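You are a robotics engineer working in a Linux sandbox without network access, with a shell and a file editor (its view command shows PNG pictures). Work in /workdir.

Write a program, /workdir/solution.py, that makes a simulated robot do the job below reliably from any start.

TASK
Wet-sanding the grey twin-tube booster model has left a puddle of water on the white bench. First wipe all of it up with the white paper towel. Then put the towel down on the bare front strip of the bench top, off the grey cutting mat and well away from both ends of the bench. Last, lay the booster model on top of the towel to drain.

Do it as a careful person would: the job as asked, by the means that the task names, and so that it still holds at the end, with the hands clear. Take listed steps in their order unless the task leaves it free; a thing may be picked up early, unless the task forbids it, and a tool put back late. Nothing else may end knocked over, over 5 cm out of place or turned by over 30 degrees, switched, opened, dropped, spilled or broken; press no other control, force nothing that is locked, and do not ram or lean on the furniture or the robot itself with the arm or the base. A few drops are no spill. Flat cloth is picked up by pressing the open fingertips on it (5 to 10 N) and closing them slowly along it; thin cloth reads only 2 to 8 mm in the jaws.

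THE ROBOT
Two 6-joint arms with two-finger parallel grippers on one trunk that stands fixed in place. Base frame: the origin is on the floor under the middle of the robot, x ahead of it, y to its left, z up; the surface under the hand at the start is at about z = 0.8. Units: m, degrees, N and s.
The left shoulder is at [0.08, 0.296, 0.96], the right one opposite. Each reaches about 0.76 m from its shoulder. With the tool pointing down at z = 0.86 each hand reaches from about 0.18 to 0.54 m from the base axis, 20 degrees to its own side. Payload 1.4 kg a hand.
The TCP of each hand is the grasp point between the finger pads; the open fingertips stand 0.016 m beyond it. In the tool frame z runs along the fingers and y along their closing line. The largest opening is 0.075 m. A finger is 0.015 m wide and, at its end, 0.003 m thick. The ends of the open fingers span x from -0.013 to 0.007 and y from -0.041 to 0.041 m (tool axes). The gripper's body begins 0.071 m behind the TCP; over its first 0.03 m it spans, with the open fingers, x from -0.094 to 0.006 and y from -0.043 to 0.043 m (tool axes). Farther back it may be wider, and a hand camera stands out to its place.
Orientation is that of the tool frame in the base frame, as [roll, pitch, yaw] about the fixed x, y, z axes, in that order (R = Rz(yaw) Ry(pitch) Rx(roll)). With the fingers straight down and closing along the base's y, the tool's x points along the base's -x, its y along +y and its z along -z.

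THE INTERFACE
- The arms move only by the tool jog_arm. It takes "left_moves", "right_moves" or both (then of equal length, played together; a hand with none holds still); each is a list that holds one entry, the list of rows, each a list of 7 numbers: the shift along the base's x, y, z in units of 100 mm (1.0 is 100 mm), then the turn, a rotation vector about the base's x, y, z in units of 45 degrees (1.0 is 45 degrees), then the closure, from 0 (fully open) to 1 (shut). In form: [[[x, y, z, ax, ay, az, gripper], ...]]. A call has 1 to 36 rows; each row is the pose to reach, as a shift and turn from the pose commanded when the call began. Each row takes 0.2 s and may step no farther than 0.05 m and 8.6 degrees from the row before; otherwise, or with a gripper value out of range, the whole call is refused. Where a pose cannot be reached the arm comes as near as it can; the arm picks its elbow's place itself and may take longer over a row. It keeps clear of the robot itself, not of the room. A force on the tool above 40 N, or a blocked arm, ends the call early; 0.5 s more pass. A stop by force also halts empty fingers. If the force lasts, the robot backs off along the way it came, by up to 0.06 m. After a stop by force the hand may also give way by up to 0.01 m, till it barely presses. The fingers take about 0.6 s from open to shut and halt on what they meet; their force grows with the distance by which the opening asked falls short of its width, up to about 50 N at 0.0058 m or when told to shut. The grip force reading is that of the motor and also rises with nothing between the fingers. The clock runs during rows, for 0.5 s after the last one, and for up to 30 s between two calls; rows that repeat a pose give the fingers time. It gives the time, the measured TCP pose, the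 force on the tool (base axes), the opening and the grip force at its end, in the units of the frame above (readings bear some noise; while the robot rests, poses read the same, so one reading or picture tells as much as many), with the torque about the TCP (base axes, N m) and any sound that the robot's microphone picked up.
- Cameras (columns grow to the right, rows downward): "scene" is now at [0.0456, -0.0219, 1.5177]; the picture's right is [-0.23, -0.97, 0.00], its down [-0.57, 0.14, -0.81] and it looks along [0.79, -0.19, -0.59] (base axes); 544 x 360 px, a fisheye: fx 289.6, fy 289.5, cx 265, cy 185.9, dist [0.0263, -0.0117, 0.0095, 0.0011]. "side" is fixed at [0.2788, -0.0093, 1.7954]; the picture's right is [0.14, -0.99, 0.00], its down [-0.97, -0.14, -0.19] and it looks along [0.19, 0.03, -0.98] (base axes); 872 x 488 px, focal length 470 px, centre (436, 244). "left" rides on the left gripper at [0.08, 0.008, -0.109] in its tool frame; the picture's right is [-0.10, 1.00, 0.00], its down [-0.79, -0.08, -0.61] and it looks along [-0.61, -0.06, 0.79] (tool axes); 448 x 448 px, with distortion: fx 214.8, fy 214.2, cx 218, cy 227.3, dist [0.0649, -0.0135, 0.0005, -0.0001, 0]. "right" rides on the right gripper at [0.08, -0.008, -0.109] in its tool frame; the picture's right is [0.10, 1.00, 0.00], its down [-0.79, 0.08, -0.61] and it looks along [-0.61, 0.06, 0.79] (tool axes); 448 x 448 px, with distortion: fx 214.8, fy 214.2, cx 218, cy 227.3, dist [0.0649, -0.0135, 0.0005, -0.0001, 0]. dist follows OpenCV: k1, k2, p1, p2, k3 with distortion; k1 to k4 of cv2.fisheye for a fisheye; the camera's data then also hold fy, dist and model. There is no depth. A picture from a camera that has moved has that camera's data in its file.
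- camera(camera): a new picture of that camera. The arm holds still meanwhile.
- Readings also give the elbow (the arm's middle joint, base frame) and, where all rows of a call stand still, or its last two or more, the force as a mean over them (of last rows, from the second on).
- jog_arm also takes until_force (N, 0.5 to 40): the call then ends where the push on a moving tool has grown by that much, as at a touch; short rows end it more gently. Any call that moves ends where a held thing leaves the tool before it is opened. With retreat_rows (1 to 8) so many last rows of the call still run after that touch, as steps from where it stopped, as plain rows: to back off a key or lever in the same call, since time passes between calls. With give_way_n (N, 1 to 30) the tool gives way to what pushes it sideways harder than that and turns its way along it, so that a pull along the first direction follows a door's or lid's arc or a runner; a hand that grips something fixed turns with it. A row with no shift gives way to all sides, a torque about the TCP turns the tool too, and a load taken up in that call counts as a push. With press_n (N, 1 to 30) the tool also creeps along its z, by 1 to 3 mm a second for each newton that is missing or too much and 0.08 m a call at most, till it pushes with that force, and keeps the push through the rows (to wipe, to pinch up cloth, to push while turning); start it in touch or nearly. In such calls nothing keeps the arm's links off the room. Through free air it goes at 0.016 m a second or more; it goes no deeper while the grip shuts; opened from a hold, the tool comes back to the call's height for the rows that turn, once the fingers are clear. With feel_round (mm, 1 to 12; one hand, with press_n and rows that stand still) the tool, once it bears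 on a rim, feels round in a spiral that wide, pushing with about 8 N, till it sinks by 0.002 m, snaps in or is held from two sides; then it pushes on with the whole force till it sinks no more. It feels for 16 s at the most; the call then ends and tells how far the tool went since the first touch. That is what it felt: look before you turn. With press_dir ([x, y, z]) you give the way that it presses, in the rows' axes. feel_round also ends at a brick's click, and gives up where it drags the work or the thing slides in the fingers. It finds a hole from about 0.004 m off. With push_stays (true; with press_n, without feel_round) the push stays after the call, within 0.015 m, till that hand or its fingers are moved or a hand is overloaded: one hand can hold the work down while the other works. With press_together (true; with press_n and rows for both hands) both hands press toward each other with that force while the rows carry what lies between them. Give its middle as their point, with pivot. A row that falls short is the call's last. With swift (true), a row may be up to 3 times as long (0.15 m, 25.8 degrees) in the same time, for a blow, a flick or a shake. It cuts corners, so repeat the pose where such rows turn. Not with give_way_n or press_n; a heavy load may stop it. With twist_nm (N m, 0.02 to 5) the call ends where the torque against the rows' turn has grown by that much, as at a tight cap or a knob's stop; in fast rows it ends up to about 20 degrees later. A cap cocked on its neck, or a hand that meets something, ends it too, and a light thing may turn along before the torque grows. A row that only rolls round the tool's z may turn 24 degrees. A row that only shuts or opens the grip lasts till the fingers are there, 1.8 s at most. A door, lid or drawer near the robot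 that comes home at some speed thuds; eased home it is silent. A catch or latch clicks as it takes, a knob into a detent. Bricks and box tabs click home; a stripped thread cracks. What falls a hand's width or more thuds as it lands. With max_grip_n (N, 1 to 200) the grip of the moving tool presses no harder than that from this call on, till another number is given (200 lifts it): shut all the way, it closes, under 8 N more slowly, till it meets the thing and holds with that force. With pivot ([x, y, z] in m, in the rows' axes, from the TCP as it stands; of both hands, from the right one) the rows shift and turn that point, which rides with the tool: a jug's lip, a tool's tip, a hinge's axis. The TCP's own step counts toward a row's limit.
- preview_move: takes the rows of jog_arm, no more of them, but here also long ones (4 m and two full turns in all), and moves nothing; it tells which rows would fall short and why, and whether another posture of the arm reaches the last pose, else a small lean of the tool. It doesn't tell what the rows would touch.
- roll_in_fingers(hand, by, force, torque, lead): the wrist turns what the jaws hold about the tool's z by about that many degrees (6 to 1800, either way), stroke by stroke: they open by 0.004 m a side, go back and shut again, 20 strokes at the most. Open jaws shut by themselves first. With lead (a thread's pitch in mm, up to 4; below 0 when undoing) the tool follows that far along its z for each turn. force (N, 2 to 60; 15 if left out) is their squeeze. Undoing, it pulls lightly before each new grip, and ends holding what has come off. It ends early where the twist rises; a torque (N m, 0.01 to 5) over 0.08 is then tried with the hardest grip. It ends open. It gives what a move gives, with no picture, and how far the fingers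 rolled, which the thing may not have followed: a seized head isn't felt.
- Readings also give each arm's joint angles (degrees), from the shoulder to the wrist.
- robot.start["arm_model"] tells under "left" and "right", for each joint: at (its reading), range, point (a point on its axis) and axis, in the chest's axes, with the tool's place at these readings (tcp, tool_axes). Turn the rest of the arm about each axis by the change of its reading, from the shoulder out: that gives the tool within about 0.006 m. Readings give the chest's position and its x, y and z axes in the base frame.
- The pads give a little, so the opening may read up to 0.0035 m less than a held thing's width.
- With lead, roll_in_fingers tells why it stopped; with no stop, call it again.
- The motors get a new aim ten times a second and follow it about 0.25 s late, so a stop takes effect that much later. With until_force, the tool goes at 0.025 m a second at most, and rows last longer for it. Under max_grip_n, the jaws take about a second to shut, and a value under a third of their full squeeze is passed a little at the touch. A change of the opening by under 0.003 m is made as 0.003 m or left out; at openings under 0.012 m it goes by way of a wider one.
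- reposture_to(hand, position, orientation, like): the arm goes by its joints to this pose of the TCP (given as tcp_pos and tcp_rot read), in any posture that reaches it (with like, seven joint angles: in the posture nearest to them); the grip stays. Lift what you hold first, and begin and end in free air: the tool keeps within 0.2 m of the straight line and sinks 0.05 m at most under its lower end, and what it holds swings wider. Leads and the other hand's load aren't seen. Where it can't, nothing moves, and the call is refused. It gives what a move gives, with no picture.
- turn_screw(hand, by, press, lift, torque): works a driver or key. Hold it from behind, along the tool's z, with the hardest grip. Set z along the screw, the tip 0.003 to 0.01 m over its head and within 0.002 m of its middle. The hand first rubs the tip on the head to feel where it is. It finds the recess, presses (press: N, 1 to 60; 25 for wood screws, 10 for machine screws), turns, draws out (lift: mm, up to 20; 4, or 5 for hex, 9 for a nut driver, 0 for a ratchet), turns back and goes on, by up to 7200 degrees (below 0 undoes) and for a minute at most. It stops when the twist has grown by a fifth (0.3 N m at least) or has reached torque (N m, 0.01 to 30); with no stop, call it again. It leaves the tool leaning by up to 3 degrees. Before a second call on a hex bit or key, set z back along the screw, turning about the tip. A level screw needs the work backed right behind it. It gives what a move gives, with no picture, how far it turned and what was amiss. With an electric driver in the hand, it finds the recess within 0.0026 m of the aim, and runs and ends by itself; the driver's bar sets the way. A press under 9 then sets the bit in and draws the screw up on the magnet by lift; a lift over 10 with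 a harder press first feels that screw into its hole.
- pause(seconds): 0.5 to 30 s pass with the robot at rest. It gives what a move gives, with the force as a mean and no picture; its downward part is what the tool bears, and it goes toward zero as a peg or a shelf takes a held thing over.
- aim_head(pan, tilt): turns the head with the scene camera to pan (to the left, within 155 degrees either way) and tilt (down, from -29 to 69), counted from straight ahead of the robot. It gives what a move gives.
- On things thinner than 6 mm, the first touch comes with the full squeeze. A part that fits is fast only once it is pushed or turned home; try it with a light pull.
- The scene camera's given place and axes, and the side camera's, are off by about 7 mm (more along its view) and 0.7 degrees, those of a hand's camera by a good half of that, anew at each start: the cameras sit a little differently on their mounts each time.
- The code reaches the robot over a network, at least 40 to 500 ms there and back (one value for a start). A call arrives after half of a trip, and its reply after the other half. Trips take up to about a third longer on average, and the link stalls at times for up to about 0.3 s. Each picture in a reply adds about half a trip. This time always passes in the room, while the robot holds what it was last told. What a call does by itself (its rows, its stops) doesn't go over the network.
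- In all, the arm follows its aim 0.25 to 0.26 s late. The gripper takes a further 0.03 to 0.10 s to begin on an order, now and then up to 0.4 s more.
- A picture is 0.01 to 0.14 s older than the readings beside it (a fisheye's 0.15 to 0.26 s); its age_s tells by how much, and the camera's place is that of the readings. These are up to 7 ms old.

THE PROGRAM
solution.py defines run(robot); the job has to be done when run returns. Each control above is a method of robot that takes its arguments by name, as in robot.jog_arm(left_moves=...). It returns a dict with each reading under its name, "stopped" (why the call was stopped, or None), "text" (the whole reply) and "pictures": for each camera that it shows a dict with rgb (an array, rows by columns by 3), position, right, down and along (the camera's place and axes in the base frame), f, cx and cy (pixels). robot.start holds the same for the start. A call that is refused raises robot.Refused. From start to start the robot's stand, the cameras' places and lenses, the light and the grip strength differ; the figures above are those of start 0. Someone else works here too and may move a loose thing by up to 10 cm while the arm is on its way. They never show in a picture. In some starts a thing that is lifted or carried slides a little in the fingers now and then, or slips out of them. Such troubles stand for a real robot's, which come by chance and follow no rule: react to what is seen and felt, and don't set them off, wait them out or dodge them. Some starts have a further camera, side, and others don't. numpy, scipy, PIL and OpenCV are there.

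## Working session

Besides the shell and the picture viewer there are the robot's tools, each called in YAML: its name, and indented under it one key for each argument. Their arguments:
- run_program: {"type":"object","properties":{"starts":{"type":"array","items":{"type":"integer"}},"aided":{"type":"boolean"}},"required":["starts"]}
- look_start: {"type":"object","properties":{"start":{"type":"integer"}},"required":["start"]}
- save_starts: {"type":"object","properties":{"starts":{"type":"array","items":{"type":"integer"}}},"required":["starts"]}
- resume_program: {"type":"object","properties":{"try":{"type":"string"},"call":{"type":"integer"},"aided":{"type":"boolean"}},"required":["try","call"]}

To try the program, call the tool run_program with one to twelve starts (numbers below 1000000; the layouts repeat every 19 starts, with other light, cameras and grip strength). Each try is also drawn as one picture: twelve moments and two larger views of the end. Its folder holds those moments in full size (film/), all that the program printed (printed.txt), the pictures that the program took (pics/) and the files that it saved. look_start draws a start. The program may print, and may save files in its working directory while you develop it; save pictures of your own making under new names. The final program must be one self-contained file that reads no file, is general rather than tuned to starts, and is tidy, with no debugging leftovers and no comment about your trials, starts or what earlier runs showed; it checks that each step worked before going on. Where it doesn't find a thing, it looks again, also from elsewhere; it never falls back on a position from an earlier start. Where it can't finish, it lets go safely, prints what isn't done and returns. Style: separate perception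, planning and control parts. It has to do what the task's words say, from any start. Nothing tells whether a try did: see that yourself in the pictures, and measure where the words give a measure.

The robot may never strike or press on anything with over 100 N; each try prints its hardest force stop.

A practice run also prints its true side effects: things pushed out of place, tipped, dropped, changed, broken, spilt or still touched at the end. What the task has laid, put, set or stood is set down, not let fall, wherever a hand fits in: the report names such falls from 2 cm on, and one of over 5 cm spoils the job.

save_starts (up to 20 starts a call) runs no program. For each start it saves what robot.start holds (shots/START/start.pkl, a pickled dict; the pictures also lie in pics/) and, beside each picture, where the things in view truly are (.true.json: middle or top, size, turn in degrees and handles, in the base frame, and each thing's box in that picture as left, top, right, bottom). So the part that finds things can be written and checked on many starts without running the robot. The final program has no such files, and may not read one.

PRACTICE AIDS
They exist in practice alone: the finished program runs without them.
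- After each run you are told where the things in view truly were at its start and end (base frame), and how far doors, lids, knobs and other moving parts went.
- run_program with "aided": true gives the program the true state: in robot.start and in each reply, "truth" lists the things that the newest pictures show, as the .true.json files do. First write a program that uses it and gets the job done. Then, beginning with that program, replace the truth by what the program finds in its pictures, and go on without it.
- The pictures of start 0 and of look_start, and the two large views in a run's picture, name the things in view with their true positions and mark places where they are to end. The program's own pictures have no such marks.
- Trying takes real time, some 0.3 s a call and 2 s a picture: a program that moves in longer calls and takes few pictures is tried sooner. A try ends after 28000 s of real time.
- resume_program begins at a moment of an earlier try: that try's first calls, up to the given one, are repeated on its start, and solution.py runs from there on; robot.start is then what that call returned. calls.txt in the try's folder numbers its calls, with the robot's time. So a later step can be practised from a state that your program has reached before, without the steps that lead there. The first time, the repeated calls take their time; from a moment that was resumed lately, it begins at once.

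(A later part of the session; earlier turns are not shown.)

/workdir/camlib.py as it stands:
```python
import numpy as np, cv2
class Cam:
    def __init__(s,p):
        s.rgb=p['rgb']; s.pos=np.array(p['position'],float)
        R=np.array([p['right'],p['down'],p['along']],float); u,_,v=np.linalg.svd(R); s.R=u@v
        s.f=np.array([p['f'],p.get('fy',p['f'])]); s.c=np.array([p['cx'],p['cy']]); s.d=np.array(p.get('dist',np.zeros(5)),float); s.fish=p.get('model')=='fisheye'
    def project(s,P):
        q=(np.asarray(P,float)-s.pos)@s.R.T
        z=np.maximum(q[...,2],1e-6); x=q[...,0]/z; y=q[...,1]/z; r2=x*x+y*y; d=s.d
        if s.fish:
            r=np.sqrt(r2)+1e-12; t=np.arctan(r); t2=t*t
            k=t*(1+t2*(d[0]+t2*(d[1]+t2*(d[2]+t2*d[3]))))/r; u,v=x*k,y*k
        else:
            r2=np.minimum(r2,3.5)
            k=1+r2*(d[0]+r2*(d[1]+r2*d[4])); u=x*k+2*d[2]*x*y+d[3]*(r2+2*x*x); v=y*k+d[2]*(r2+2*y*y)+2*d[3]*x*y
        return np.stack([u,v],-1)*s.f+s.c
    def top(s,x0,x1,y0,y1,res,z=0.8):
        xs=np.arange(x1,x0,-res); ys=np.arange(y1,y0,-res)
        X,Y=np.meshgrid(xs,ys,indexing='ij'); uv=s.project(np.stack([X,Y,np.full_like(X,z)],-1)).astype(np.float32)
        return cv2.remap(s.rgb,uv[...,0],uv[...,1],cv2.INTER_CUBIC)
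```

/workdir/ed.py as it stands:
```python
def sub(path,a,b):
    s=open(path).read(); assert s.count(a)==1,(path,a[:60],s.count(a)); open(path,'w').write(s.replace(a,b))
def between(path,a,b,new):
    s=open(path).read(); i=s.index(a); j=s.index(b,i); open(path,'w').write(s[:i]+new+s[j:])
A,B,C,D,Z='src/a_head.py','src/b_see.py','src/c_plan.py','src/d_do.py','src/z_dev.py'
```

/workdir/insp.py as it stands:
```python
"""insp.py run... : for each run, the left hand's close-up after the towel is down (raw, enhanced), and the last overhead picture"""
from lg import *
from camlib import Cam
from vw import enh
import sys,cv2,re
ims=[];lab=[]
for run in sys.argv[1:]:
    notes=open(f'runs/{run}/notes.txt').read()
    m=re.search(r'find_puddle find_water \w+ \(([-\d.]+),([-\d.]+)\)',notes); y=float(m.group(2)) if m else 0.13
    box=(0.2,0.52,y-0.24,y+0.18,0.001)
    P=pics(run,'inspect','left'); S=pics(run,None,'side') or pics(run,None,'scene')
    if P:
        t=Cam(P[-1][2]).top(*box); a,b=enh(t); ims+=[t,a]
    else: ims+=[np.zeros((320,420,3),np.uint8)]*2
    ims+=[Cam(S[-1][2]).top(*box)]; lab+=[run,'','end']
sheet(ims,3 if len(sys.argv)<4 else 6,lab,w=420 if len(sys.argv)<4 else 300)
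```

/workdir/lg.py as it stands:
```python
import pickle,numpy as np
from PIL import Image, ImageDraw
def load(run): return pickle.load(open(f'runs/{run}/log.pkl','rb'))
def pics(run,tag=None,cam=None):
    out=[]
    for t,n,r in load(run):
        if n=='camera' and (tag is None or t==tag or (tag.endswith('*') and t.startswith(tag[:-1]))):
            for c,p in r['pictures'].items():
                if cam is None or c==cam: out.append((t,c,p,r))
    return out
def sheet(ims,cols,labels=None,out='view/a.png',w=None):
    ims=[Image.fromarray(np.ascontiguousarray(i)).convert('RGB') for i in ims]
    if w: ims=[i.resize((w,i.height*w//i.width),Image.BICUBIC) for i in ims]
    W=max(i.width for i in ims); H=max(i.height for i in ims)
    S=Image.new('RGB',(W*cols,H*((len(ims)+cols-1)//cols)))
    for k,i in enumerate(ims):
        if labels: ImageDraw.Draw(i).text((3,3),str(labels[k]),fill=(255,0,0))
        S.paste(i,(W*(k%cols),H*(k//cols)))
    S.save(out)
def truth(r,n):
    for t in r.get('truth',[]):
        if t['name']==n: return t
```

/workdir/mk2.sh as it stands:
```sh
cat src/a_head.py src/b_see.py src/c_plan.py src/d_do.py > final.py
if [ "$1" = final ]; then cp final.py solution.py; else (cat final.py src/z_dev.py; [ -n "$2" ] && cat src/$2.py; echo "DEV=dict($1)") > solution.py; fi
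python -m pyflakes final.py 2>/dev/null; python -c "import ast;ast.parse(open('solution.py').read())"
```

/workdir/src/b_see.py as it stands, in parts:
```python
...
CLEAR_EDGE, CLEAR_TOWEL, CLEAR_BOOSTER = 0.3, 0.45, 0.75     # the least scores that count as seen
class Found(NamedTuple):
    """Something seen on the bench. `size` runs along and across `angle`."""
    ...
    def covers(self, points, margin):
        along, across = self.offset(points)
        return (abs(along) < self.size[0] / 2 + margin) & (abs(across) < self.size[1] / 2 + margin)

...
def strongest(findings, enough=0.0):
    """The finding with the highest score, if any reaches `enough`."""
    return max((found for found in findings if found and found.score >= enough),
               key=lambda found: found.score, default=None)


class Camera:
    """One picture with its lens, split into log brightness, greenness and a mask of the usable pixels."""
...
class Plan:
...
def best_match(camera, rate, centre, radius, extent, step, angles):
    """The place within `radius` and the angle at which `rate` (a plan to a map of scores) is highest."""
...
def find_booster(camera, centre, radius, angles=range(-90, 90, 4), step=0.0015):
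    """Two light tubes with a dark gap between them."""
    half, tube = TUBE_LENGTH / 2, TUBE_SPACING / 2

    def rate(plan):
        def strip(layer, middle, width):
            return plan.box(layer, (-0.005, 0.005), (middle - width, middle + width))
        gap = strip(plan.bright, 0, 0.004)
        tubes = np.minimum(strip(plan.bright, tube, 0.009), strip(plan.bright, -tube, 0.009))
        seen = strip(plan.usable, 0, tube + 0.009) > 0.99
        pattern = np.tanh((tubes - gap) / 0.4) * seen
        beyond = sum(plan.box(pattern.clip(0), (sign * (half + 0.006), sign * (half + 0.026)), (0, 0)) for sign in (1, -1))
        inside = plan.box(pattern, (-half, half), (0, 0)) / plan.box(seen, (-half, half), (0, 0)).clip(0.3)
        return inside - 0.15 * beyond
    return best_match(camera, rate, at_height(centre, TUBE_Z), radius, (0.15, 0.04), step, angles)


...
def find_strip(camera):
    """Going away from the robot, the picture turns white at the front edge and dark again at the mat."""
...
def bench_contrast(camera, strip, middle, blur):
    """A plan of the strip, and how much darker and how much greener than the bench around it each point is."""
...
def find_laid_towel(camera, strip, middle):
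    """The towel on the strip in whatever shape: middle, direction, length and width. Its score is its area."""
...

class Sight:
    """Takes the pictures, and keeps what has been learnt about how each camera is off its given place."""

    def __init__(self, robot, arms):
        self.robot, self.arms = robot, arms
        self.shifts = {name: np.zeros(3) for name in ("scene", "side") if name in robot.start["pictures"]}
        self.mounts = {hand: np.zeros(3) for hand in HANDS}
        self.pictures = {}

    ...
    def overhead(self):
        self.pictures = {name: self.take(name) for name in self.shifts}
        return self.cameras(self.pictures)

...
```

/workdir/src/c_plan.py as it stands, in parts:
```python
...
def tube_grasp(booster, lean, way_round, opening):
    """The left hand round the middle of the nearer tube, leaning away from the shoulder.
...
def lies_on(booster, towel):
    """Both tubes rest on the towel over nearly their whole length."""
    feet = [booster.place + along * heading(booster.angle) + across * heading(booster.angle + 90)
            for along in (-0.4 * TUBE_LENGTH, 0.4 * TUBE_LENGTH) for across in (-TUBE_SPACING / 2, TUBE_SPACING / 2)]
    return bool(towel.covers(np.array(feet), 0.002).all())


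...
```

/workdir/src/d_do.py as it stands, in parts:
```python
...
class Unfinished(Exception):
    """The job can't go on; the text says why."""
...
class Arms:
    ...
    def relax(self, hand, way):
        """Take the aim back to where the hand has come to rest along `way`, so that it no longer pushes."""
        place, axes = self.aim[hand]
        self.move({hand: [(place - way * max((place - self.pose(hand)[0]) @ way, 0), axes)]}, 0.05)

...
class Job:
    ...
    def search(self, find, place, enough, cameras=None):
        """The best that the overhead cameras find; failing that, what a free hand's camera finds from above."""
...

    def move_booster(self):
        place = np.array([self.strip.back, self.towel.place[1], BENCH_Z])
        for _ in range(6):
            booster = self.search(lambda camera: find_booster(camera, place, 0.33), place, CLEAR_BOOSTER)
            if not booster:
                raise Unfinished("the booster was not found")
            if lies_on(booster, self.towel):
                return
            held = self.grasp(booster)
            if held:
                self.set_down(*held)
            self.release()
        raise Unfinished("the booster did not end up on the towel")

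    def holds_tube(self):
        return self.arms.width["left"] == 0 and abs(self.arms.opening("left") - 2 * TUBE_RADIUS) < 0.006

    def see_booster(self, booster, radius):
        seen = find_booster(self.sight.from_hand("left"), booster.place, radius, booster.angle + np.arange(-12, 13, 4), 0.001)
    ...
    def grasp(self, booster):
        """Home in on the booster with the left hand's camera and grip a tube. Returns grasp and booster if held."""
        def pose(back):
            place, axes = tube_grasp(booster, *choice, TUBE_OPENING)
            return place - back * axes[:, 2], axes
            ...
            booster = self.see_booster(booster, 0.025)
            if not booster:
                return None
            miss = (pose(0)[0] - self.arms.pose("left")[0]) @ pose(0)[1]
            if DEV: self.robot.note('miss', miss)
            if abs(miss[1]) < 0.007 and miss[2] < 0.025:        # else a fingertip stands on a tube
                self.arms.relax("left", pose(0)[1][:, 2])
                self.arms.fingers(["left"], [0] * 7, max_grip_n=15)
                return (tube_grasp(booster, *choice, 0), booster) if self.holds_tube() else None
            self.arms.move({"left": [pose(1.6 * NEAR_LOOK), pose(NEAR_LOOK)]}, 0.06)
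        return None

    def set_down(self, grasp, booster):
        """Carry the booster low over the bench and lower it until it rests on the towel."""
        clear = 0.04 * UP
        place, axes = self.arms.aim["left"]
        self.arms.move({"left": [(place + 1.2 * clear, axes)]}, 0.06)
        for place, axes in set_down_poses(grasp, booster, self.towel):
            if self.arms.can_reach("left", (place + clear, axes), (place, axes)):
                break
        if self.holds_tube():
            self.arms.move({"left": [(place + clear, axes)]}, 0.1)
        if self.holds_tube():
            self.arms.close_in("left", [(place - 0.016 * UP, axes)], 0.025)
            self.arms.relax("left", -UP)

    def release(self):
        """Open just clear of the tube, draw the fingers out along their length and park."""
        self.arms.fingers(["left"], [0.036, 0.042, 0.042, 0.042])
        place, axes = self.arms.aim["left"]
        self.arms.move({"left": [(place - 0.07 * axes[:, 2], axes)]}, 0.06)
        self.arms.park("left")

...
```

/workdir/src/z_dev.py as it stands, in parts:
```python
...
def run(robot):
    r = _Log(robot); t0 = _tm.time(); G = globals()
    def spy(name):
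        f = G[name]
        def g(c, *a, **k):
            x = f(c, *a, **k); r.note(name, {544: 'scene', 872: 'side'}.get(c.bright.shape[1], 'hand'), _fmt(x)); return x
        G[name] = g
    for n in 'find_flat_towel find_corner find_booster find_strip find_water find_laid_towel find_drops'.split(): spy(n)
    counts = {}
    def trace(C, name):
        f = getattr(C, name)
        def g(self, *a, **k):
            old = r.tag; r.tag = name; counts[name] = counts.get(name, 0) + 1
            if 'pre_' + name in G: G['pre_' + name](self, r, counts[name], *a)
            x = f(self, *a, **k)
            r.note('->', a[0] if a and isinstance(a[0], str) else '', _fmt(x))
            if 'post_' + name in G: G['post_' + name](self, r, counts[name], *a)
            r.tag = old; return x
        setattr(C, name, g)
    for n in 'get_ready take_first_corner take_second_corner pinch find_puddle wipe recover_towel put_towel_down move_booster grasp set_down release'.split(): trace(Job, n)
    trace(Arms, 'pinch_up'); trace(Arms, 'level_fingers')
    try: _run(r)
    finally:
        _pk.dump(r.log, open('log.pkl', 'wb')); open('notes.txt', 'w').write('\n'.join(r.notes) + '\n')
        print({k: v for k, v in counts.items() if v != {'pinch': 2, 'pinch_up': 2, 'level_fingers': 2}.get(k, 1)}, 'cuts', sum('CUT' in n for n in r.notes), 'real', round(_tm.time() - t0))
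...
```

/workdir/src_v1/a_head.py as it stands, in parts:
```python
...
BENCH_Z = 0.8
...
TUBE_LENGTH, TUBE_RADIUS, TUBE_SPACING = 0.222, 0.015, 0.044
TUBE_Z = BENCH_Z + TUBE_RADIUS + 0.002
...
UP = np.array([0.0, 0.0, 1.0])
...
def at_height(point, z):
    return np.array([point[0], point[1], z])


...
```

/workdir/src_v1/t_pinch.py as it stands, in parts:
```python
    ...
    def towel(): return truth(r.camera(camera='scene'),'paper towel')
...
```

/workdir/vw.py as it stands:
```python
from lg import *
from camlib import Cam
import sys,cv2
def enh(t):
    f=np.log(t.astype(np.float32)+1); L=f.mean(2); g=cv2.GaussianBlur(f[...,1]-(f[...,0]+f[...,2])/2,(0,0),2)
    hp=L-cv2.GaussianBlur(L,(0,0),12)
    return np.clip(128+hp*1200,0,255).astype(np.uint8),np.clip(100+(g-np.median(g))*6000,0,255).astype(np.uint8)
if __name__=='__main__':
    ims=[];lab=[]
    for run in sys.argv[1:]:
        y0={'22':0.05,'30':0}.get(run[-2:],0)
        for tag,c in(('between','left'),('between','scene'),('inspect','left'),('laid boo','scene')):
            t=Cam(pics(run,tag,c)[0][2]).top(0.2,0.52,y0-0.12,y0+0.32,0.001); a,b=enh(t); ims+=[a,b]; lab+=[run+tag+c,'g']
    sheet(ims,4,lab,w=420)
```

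View /workdir/view/a.png

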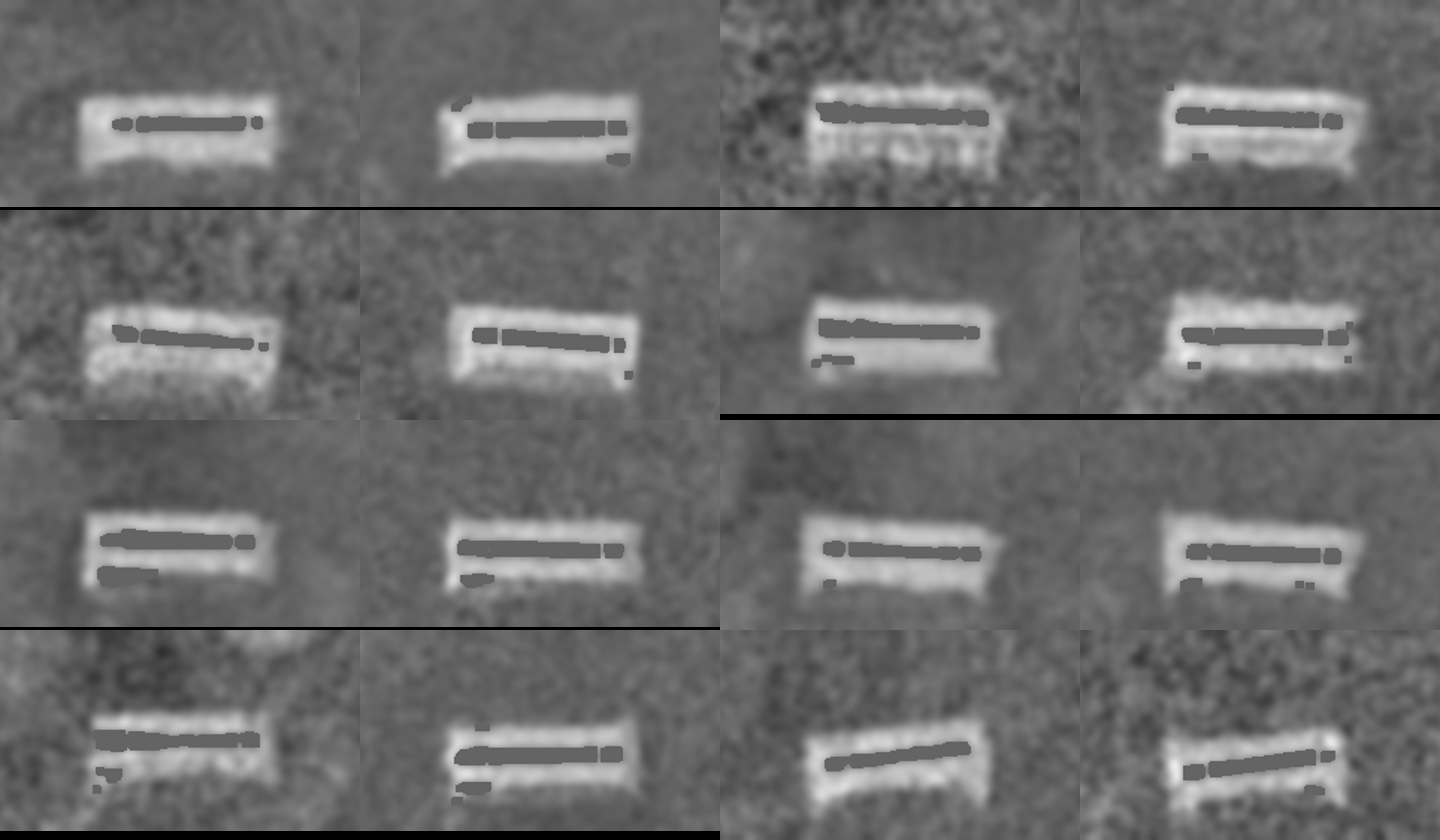

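```bash
cd /workdir && python - <<'E'
from ed import *
sub(B,'''class Sight:''','''def find_moved_towel(camera, strip, towel, booster):
    """Where the laid towel fits clearly better than where it was, judged by all that the booster doesn't hide."""
    plan, _, greener = bench_contrast(camera, strip, towel.place[1], 0.006)
    paper = np.clip(greener / 0.006 - 1, -1, 1) * ~booster.covers(plan.points, 0.008)
    fits = []
    for angle in towel.angle + np.arange(-30, 31, 6):
        outline = Found(plan.centre, angle, size=towel.size).covers(plan.points, 0)
        fit = cv2.filter2D(paper, -1, outline / outline.sum(), borderType=cv2.BORDER_CONSTANT)
        fits.append(Found(plan.points.reshape(-1, 3)[fit.argmax()], angle, float(fit.max()), towel.size))
    return strongest(fits, max(paper[towel.covers(plan.points, 0)].mean() + 0.25, 0.2))


class Sight:''')
sub(B,'''    return best_match(camera, rate, at_height(centre, TUBE_Z), radius, (0.15, 0.04), step, angles)
''','''    found = best_match(camera, rate, at_height(centre, TUBE_Z), radius, (0.15, 0.04), step, angles)
    return found._replace(size=(TUBE_LENGTH, TUBE_SPACING + 2 * TUBE_RADIUS))
''')
between(D,'    def move_booster(self):','    def holds_tube','''    def move_booster(self):
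        laid = False
        for tries_left in range(6, -1, -1):
            place, cameras = np.array([self.strip.back, self.towel.place[1], BENCH_Z]), self.sight.overhead()
            booster = self.search(lambda camera: find_booster(camera, place, 0.33), place, CLEAR_BOOSTER, cameras)
            if not booster:
                raise Unfinished("the booster was not found")
            self.towel = strongest(find_moved_towel(camera, self.strip, self.towel, booster)
                                   for camera in cameras) or self.towel
            if laid and lies_on(booster, self.towel):
                return
            if tries_left:
                grasp = self.grasp(booster)
                laid = bool(grasp) and self.set_down(*grasp)
                self.release()
        raise Unfinished("the booster did not end up on the towel")

''')
sub(D,'''        def pose(back):
''','''        angle = booster.angle                   # as seen from above: the wrist's roll reads some degrees off

        def pose(back):
''')
sub(D,'''                return (tube_grasp(booster, *choice, 0), booster) if self.holds_tube() else None
''','''                return (tube_grasp(booster, *choice, 0), booster._replace(angle=angle)) if self.holds_tube() else None
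''')
sub(D,'''            self.arms.relax("left", -UP)
''','''            self.arms.relax("left", -UP)
        return self.holds_tube()
''')
sub(D,'''until it rests on the towel."""''','''until it rests on the towel. False if it slipped out."""''')
sub(Z,"find_drops'","find_drops find_moved_towel'")
E
cat > ev4.py <<'E'
import glob,re,sys
from lg import *
exec(open('src/a_head.py').read()+open('src/b_see.py').read()+open('src/c_plan.py').read())
for d in sorted(glob.glob('runs/03[67]*')+glob.glob('runs/040*')):
    run=d[5:]; L=load(run)
    S=pics(run,None,'scene'); strip=find_strip(Camera(S[0][2]))
    o=[]
    for c in('scene','side'):
        P=[p for p in pics(run,'move_booster',c)]
        c0,c1=Camera(P[0][2]),Camera(P[-1][2])
        t0=find_laid_towel(c0,strip,0.08); b=find_booster(c1,t0.place,0.05); b0=find_booster(c0,np.array([.6,.09,0]),0.1)
        f=lambda t:'-' if not t else '%s/%d/%.2f'%(((t.place-t0.place)[:2]*1000).round().astype(int),t.angle-t0.angle,t.score)
        sh=lambda dx,dy:t0._replace(place=t0.place+[dx,dy,0]); fb=lambda dx,dy:b._replace(place=t0.place+[dx,dy,0])
        o+=[c,f(find_moved_towel(c1,strip,t0,b)),f(find_moved_towel(c1,strip,sh(.012,.012),b)),f(find_moved_towel(c0,strip,t0,b0)),f(find_moved_towel(c0,strip,sh(.012,.012),b0)),'moved:',f(find_moved_towel(c0,strip,sh(.03,0),fb(.03,0))),f(find_moved_towel(c0,strip,sh(0,.08),fb(0,.08)))]
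    print(run[-2:],*o)
E
python ev4.py
```

```text
34 scene - - - - moved: - [-2  4]/0/0.27 side - - - - moved: - [0 4]/0/0.27
35 scene - - - - moved: - [ 2 -6]/0/0.24 side - - - - moved: [ 0 -2]/0/0.27 [0 0]/0/0.25
36 scene - - - - moved: - - side - - - - moved: - [-2  4]/0/0.25
37 scene - - - - moved: - [ 1 -2]/0/0.26 side - - - - moved: - [ 0 -4]/0/0.25
38 scene - - - - moved: - - side - - - - moved: - -
39 scene - - - - moved: - [0 4]/0/0.24 side - - - - moved: - [0 4]/0/0.25
40 scene - - - - moved: - - side - - - - moved: - [-1 -2]/0/0.24
42 scene - - - - moved: - - side - - - - moved: - -
```

```bash
cd /workdir && python - <<'E'
from ed import *
sub(B,".mean() + 0.25, 0.2))",".mean() + 0.2, 0.1))")
sub(B,"~booster.covers(plan.points, 0.008)","~booster.covers(plan.points, 0.006)")
E
python ev4.py
```

```text
34 scene - - - - moved: [0 2]/0/0.25 [0 4]/0/0.28 side - - - - moved: [0 2]/0/0.24 [0 4]/0/0.27
35 scene - - - - moved: [ 0 -6]/0/0.23 [ 2 -6]/0/0.26 side - - - - moved: [ 0 -2]/0/0.29 [0 0]/0/0.27
36 scene - - - - moved: - [-1  4]/0/0.22 side - - - - moved: [ 2 -2]/0/0.19 [0 4]/0/0.26
37 scene - - - - moved: [-1 -2]/0/0.19 [ 1 -2]/0/0.26 side - - - - moved: [-2 -4]/0/0.25 [ 0 -4]/0/0.26
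38 scene - - - - moved: - [1 6]/0/0.20 side - - - - moved: - [-1  2]/0/0.21
39 scene - - - - moved: - [0 4]/0/0.24 side - - - - moved: [2 0]/0/0.19 [0 4]/0/0.26
40 scene - - - - moved: - - side - - - [ 1 -4]/0/0.67 moved: [ 3 -4]/0/0.21 [-1 -2]/0/0.25
42 scene - - - - moved: - [ 2 10]/0/0.18 side - - - - moved: - [-1  6]/0/0.23
```

```bash
cd /workdir && sh mk2.sh "inspect=1"
```

```text
(no output)
```

run_program:
  starts: [35,44,45,46]

```text
start 35: the program ran to its end; ended at 174 s after 76 calls; force stops 0; side effects: none; picture: runs/041_start35/film.png
truly, at the start (base frame, m): paper towel middle [0.61, -0.11, 0.802], its own corners [[0.475, -0.196, 0.803], [0.754, -0.179, 0.803], [0.745, -0.024, 0.802], [0.466, -0.041, 0.803]], 100% lying open; bench front top [0.345, 0.0, 0.8], turned -90.0 degrees; twin booster model middle [0.603, 0.096, 0.818], turned -126.0 degrees; unpainted model wing middle [0.55, 0.425, 0.802], turned -95.0 degrees; black clamp handle middle [0.625, 0.355, 0.807], turned to -0.0 degrees (shut 0.0, open 40.0); spring clamp middle [0.637, 0.367, 0.807], turned -52.0 degrees; flat sandpaper middle [0.656, 0.351, 0.8], its own corners [[0.629, 0.366, 0.8], [0.651, 0.321, 0.8], [0.682, 0.336, 0.8], [0.66, 0.381, 0.8]], 100% lying open; stirring stick middle [0.515, 0.52, 0.801], turned -87.0 degrees; curled sandpaper middle [0.66, 0.073, 0.804], its own corners [[0.66, 0.102, 0.802], [0.634, 0.062, 0.802], [0.661, 0.044, 0.802], [0.687, 0.085, 0.802]], 100% lying open; cutting mat middle [0.672, 0.051, 0.801], turned -90.0 degrees; display base middle [0.58, -0.275, 0.81], turned -90.0 degrees
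truly, at the end (base frame, m): paper towel middle [0.295, 0.076, 0.801], its own corners [[0.332, -0.047, 0.8], [0.351, 0.196, 0.804], [0.252, 0.187, 0.8], [0.256, -0.041, 0.803]], 47% lying open; bench front top [0.345, 0.0, 0.8], turned -90.0 degrees; twin booster model middle [0.305, 0.091, 0.817], turned -95.0 degrees; stirring stick middle [0.515, 0.52, 0.801], turned -87.0 degrees; unpainted model wing middle [0.55, 0.425, 0.802], turned -95.0 degrees; vice jaw middle [0.282, -0.79, 0.85], slid to 0.0 (shut 0.0, open 0.08); booth fan switch middle [0.604, -0.486, 0.831], turned to -13.0 degrees (shut -13.0, open 13.0); coarse sanding stick middle [0.575, 0.57, 0.804], turned -93.0 degrees; round brush middle [0.601, -0.394, 0.804], turned 4.0 degrees; fine brush middle [0.61, -0.427, 0.804], turned 7.0 degrees; wide brush middle [0.593, -0.367, 0.804], turned 1.0 degrees; shaker switch middle [0.598, 0.616, 0.832], turned to -13.0 degrees (shut -13.0, open 13.0); display base middle [0.58, -0.275, 0.81], turned -90.0 degrees; paint shaker cord middle [0.466, 0.754, 0.807]; black clamp handle middle [0.625, 0.355, 0.807], turned to -0.0 degrees (shut 0.0, open 40.0); paint shaker plug middle [0.35, 0.853, 0.88], turned 0.0 degrees
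truly, parts that move: black clamp handle turns from 0 (shut) to 40 (open) degrees: -0 at the start, -0 to -0 on the way, -0 at the end; vice jaw slides from 0 (shut) to 80 (open) mm: 0 at the start, 0 to 0 on the way, 0 at the end; vice screw bar turns from 0 (shut) to 200 (open) degrees: 0 at the start, 0 to 0 on the way, 0 at the end; booth fan switch turns from -13 (shut) to 13 (open) degrees: -13 at the start, -13 to -13 on the way, -13 at the end; booth light switch turns from -13 (shut) to 13 (open) degrees: -13 at the start, -13 to -13 on the way, -13 at the end; shaker switch turns from -13 (shut) to 13 (open) degrees: -13 at the start, -13 to -13 on the way, -13 at the end
Done.
{} cuts 0 real 569

start 44: the program ran to its end; ended at 161 s after 80 calls; force stops 0; side effects: none; picture: runs/041_start44/film.png
truly, at the start (base frame, m): paper towel middle [0.61, -0.06, 0.802], its own corners [[0.475, -0.146, 0.803], [0.754, -0.129, 0.803], [0.745, 0.026, 0.802], [0.466, 0.009, 0.803]], 100% lying open; bench front top [0.345, 0.05, 0.8], turned -90.0 degrees; twin booster model middle [0.603, 0.147, 0.818], turned -126.0 degrees; display base middle [0.58, -0.225, 0.81], turned -90.0 degrees; unpainted model wing middle [0.55, 0.475, 0.802], turned -95.0 degrees; black clamp handle middle [0.625, 0.405, 0.807], turned to -0.0 degrees (shut 0.0, open 40.0); curled sandpaper middle [0.66, 0.123, 0.804], its own corners [[0.66, 0.152, 0.802], [0.634, 0.112, 0.802], [0.661, 0.095, 0.802], [0.687, 0.135, 0.802]], 100% lying open; spring clamp middle [0.637, 0.417, 0.807], turned -52.0 degrees; cutting mat middle [0.672, 0.101, 0.801], turned -90.0 degrees; flat sandpaper middle [0.656, 0.401, 0.8], its own corners [[0.629, 0.416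, 0.8], [0.651, 0.371, 0.8], [0.682, 0.387, 0.8], [0.66, 0.431, 0.8]], 100% lying open; stirring stick middle [0.515, 0.57, 0.801], turned -87.0 degrees; wide brush middle [0.593, -0.316, 0.804], turned 1.0 degrees
truly, at the end (base frame, m): paper towel middle [0.316, 0.131, 0.801], its own corners [[0.381, 0.006, 0.8], [0.368, 0.261, 0.8], [0.268, 0.266, 0.804], [0.286, 0.01, 0.8]], 52% lying open; bench front top [0.345, 0.05, 0.8], turned -90.0 degrees; twin booster model middle [0.324, 0.14, 0.817], turned -89.0 degrees; vice jaw middle [0.282, -0.74, 0.85], slid to 0.0 (shut 0.0, open 0.08); vice screw bar middle [0.195, -0.74, 0.846], turned to 0.0 degrees (shut 0.0, open 200.0); stirring stick middle [0.515, 0.57, 0.801], turned -87.0 degrees; unpainted model wing middle [0.55, 0.475, 0.802], turned -95.0 degrees; booth fan switch middle [0.604, -0.436, 0.831], turned to -13.0 degrees (shut -13.0, open 13.0); booth light switch middle [0.604, -0.464, 0.831], turned to -13.0 degrees (shut -13.0, open 13.0); fine brush middle [0.61, -0.377, 0.804], turned 7.0 degrees; round brush middle [0.601, -0.344, 0.804], turned 4.0 degrees; wide brush middle [0.593, -0.316, 0.804], turned 1.0 degrees; coarse sanding stick middle [0.575, 0.62, 0.804], turned -93.0 degrees; black clamp handle middle [0.625, 0.405, 0.807], turned to -0.0 degrees (shut 0.0, open 40.0); display base middle [0.58, -0.225, 0.81], turned -90.0 degrees; spring clamp middle [0.637, 0.417, 0.807], turned -52.0 degrees
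truly, parts that move: black clamp handle turns from 0 (shut) to 40 (open) degrees: -0 at the start, -0 to -0 on the way, -0 at the end; vice jaw slides from 0 (shut) to 80 (open) mm: 0 at the start, 0 to 0 on the way, 0 at the end; vice screw bar turns from 0 (shut) to 200 (open) degrees: 0 at the start, 0 to 0 on the way, 0 at the end; booth fan switch turns from -13 (shut) to 13 (open) degrees: -13 at the start, -13 to -13 on the way, -13 at the end; booth light switch turns from -13 (shut) to 13 (open) degrees: -13 at the start, -13 to -13 on the way, -13 at the end; shaker switch turns from -13 (shut) to 13 (open) degrees: -13 at the start, -13 to -13 on the way, -13 at the end
Done.
{} cuts 0 real 835

start 45: the program ran to its end; ended at 209 s after 124 calls; force stops 0; side effects: none; picture: runs/041_start45/film.png
truly, at the start (base frame, m): paper towel middle [0.61, -0.16, 0.802], its own corners [[0.475, -0.246, 0.803], [0.754, -0.229, 0.803], [0.745, -0.074, 0.802], [0.466, -0.091, 0.803]], 100% lying open; bench front top [0.345, -0.05, 0.8], turned -90.0 degrees; twin booster model middle [0.603, 0.046, 0.818], turned -126.0 degrees; display base middle [0.58, -0.325, 0.81], turned -90.0 degrees; unpainted model wing middle [0.55, 0.375, 0.802], turned -95.0 degrees; black clamp handle middle [0.625, 0.305, 0.807], turned to -0.0 degrees (shut 0.0, open 40.0); spring clamp middle [0.637, 0.317, 0.807], turned -52.0 degrees; stirring stick middle [0.515, 0.47, 0.801], turned -87.0 degrees; curled sandpaper middle [0.66, 0.023, 0.804], its own corners [[0.66, 0.052, 0.802], [0.634, 0.012, 0.802], [0.661, -0.006, 0.802], [0.687, 0.035, 0.802]], 100% lying open; flat sandpaper middle [0.656, 0.301, 0.8], its own corners [[0.629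, 0.316, 0.8], [0.651, 0.271, 0.8], [0.682, 0.286, 0.8], [0.66, 0.331, 0.8]], 100% lying open; wide brush middle [0.593, -0.417, 0.804], turned 1.0 degrees; cutting mat middle [0.672, 0.001, 0.801], turned -90.0 degrees
truly, at the end (base frame, m): paper towel middle [0.303, 0.022, 0.801], its own corners [[0.353, -0.102, 0.8], [0.366, 0.149, 0.801], [0.247, 0.144, 0.8], [0.253, -0.088, 0.811]], 55% lying open; bench front top [0.345, -0.05, 0.8], turned -90.0 degrees; twin booster model middle [0.307, 0.007, 0.817], turned -90.0 degrees; stirring stick middle [0.515, 0.47, 0.801], turned -87.0 degrees; unpainted model wing middle [0.554, 0.374, 0.802], turned -95.0 degrees; paint shaker plug middle [0.35, 0.803, 0.88], turned 0.0 degrees; coarse sanding stick middle [0.575, 0.52, 0.804], turned -93.0 degrees; paint shaker cord middle [0.466, 0.704, 0.807]; wide brush middle [0.593, -0.417, 0.804], turned 1.0 degrees; booth fan switch middle [0.604, -0.536, 0.831], turned to -13.0 degrees (shut -13.0, open 13.0); round brush middle [0.601, -0.444, 0.804], turned 4.0 degrees; shaker switch middle [0.598, 0.566, 0.832], turned to -13.0 degrees (shut -13.0, open 13.0); display base middle [0.58, -0.325, 0.81], turned -90.0 degrees; fine brush middle [0.61, -0.477, 0.804], turned 7.0 degrees; booth light switch middle [0.604, -0.564, 0.831], turned to -13.0 degrees (shut -13.0, open 13.0); reflector lamp plug middle [0.465, 0.803, 0.88], turned 0.0 degrees
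truly, parts that move: black clamp handle turns from 0 (shut) to 40 (open) degrees: -0 at the start, -0 to -0 on the way, -0 at the end; shaker switch turns from -13 (shut) to 13 (open) degrees: -13 at the start, -13 to -13 on the way, -13 at the end; booth fan switch turns from -13 (shut) to 13 (open) degrees: -13 at the start, -13 to -13 on the way, -13 at the end; booth light switch turns from -13 (shut) to 13 (open) degrees: -13 at the start, -13 to -13 on the way, -13 at the end; vice jaw slides from 0 (shut) to 80 (open) mm: 0 at the start, 0 to 0 on the way, 0 at the end; vice screw bar turns from 0 (shut) to 200 (open) degrees: 0 at the start, 0 to 0 on the way, 0 at the end; shaker jar holder turns from -50 (shut) to 50 (open) degrees: 0 at the start, 0 to 0 on the way, 0 at the end
Done.
{'grasp': 3, 'set_down': 3, 'release': 3} cuts 7 real 716

start 46: the program ran to its end; ended at 202 s after 103 calls; force stops 0; side effects: none; picture: runs/041_start46/film.png
truly, at the start (base frame, m): paper towel middle [0.61, -0.11, 0.802], its own corners [[0.475, -0.196, 0.803], [0.754, -0.179, 0.803], [0.745, -0.024, 0.802], [0.466, -0.041, 0.803]], 100% lying open; bench front top [0.345, 0.0, 0.8], turned -90.0 degrees; twin booster model middle [0.603, 0.096, 0.818], turned -126.0 degrees; display base middle [0.58, -0.275, 0.81], turned -90.0 degrees; wide brush middle [0.593, -0.367, 0.804], turned 1.0 degrees; unpainted model wing middle [0.55, 0.425, 0.802], turned -95.0 degrees; curled sandpaper middle [0.66, 0.073, 0.804], its own corners [[0.66, 0.102, 0.802], [0.634, 0.062, 0.802], [0.661, 0.044, 0.802], [0.687, 0.085, 0.802]], 100% lying open; black clamp handle middle [0.625, 0.355, 0.807], turned to -0.0 degrees (shut 0.0, open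 40.0); cutting mat middle [0.672, 0.051, 0.801], turned -90.0 degrees; round brush middle [0.601, -0.394, 0.804], turned 4.0 degrees; spring clamp middle [0.637, 0.367, 0.807], turned -52.0 degrees
truly, at the end (base frame, m): paper towel middle [0.309, 0.079, 0.801], its own corners [[0.367, -0.05, 0.8], [0.358, 0.214, 0.802], [0.259, 0.197, 0.8], [0.266, -0.042, 0.8]], 59% lying open; bench front top [0.345, 0.0, 0.8], turned -90.0 degrees; twin booster model middle [0.314, 0.082, 0.817], turned -91.0 degrees; stirring stick middle [0.515, 0.52, 0.801], turned -87.0 degrees; unpainted model wing middle [0.55, 0.425, 0.802], turned -95.0 degrees; vice jaw middle [0.282, -0.79, 0.85], slid to 0.0 (shut 0.0, open 0.08); vice screw bar middle [0.195, -0.79, 0.846], turned to 0.0 degrees (shut 0.0, open 200.0); booth fan switch middle [0.604, -0.486, 0.831], turned to -13.0 degrees (shut -13.0, open 13.0); coarse sanding stick middle [0.575, 0.57, 0.804], turned -93.0 degrees; booth light switch middle [0.604, -0.514, 0.831], turned to -13.0 degrees (shut -13.0, open 13.0); round brush middle [0.601, -0.394, 0.804], turned 4.0 degrees; fine brush middle [0.61, -0.427, 0.804], turned 7.0 degrees; wide brush middle [0.593, -0.367, 0.804], turned 1.0 degrees; paint shaker cord middle [0.466, 0.754, 0.807]; display base middle [0.58, -0.275, 0.81], turned -90.0 degrees; shaker switch middle [0.598, 0.616, 0.832], turned to -13.0 degrees (shut -13.0, open 13.0)
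truly, parts that move: black clamp handle turns from 0 (shut) to 40 (open) degrees: -0 at the start, -0 to -0 on the way, -0 at the end; vice jaw slides from 0 (shut) to 80 (open) mm: 0 at the start, 0 to 0 on the way, 0 at the end; vice screw bar turns from 0 (shut) to 200 (open) degrees: 0 at the start, 0 to 0 on the way, 0 at the end; booth fan switch turns from -13 (shut) to 13 (open) degrees: -13 at the start, -13 to -13 on the way, -13 at the end; booth light switch turns from -13 (shut) to 13 (open) degrees: -13 at the start, -13 to -13 on the way, -13 at the end; shaker switch turns from -13 (shut) to 13 (open) degrees: -13 at the start, -13 to -13 on the way, -13 at the end
Done.
{'grasp': 2, 'set_down': 2, 'release': 2} cuts 1 real 603
```

```bash
cd /workdir; python insp.py 041_start35 041_start44 041_start45 041_start46; for s in 35 44; do grep -h "find_drops\|miss" runs/041_start$s/notes.txt; done; for s in 45 46; do echo == $s; grep "CUT\|find_drops\|miss\|grasp find\|move_booster find_booster side\|set_down ->" runs/041_start$s/notes.txt | cut -c1-230; done
```

```text
43 102.0 wipe find_drops hand 0.0
44 102.0 wipe find_drops hand 0.0
64 147.8 grasp miss [ 0.002 -0.003  0.008]
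47 99.1 wipe find_drops hand 2.9999999999999997e-05
48 99.1 wipe find_drops hand 9e-06
68 139.1 grasp miss [ 0.002 -0.005 -0.   ]
== 45
45 88.7 wipe find_drops hand 0.0
46 88.7 wipe find_drops hand 0.0
62 120.6 move_booster find_booster side (0.606,0.033) a54 s0.933 [0.222 0.074]
65 126.5 grasp find_booster hand (0.610,0.031) a56 s0.988 [0.222 0.074]
67 128.2 grasp find_booster hand (0.602,0.023) a55 s0.991 [0.222 0.074]
69 131.3 grasp find_booster hand (0.599,0.017) a53 s0.989 [0.222 0.074]
69 131.3 grasp miss [ 0.    -0.002  0.006]
76 144.7 set_down ->  True
81 151.6 move_booster find_booster side (0.314,0.012) a85 s0.929 [0.222 0.074]
84 156.3 grasp find_booster hand (0.320,0.002) a86 s0.955 [0.222 0.074]
86 158.0 grasp find_booster hand (0.320,-0.011) a88 s0.956 [0.222 0.074]
88 161.2 grasp find_booster hand (0.323,-0.014) a88 s0.972 [0.222 0.074]
88 161.2 grasp miss [-0.     0.004  0.006]
94 171.5 set_down CUT None ['left hand out of reach, approached as far as the arm can: row 19 (row 19: joint 4 at its end (1 is at the shoulder); short by 0.015 m and 6.0 degrees)']
95 173.0 set_down CUT None ['left hand out of reach, approached as far as the arm can: row 5 (row 5: joint 4 at its end (1 is at the shoulder); short by 0.005 m and 2.0 degrees)']
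96 173.8 set_down ->  True
98 176.1 release CUT None ['left hand out of reach, approached as far as the arm can: row 1 (row 1: joint 4 at its end (1 is at the shoulder); short by 0.01 m and 0.0 degrees)']
99 176.9 release CUT None ['left hand out of reach, approached as far as the arm can: row 1 (row 1: joint 4 at its end (1 is at the shoulder); short by 0.01 m and 0.0 degrees)']
102 178.9 move_booster find_booster side (0.471,0.288) a30 s0.891 [0.222 0.074]
106 182.0 grasp find_booster hand (0.454,0.296) a31 s0.903 [0.222 0.074]
108 183.7 grasp find_booster hand (0.439,0.286) a31 s0.946 [0.222 0.074]
110 186.8 grasp find_booster hand (0.483,0.311) a30 s0.99 [0.222 0.074]
110 186.8 grasp miss [-0.001  0.002 -0.002]
116 196.8 set_down CUT None ['left hand out of reach, approached as far as the arm can: row 18 (row 18: joint 4 at its end (1 is at the shoulder); short by 0.01 m and 4.0 degrees)']
118 200.9 set_down ->  True
120 204.4 release CUT None ['left hand out of reach, approached as far as the arm can: row 3 (row 3: joint 4 at its end (1 is at the shoulder); short by 0.01 m and 0.0 degrees)']
121 205.1 release CUT None ['left hand out of reach, approached as far as the arm can: row 1 (row 1: joint 4 at its end (1 is at the shoulder); short by 0.016 m and 0.0 degrees)']
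124 208.5 move_booster find_booster side (0.308,-0.009) a-90 s0.938 [0.222 0.074]
== 46
45 93.0 wipe find_drops hand 0.00019099999999999998
46 93.0 wipe find_drops hand 0.00017099999999999998
53 112.7 wipe find_drops hand 0.0
54 112.7 wipe find_drops hand 0.0
67 140.7 move_booster find_booster side (0.599,0.094) a54 s0.927 [0.222 0.074]
70 147.0 grasp find_booster hand (0.603,0.091) a57 s0.991 [0.222 0.074]
72 149.0 grasp find_booster hand (0.599,0.082) a57 s0.992 [0.222 0.074]
74 152.4 grasp find_booster hand (0.597,0.076) a55 s0.991 [0.222 0.074]
74 152.4 grasp miss [ 0.    -0.003  0.001]
79 162.3 set_down CUT stopped in row 8 (left hand): the held thing left the tool; the commanded pose is now the measured one []
79 162.3 set_down ->  False
84 169.8 move_booster find_booster side (0.515,0.090) a59 s0.964 [0.222 0.074]
87 176.1 grasp find_booster hand (0.516,0.086) a62 s0.992 [0.222 0.074]
89 178.1 grasp find_booster hand (0.511,0.082) a60 s0.995 [0.222 0.074]
91 181.3 grasp find_booster hand (0.503,0.073) a58 s0.993 [0.222 0.074]
91 181.3 grasp miss [ 0.002  0.002 -0.   ]
98 194.5 set_down ->  True
103 201.4 move_booster find_booster side (0.311,0.078) a-91 s0.945 [0.222 0.074]
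```

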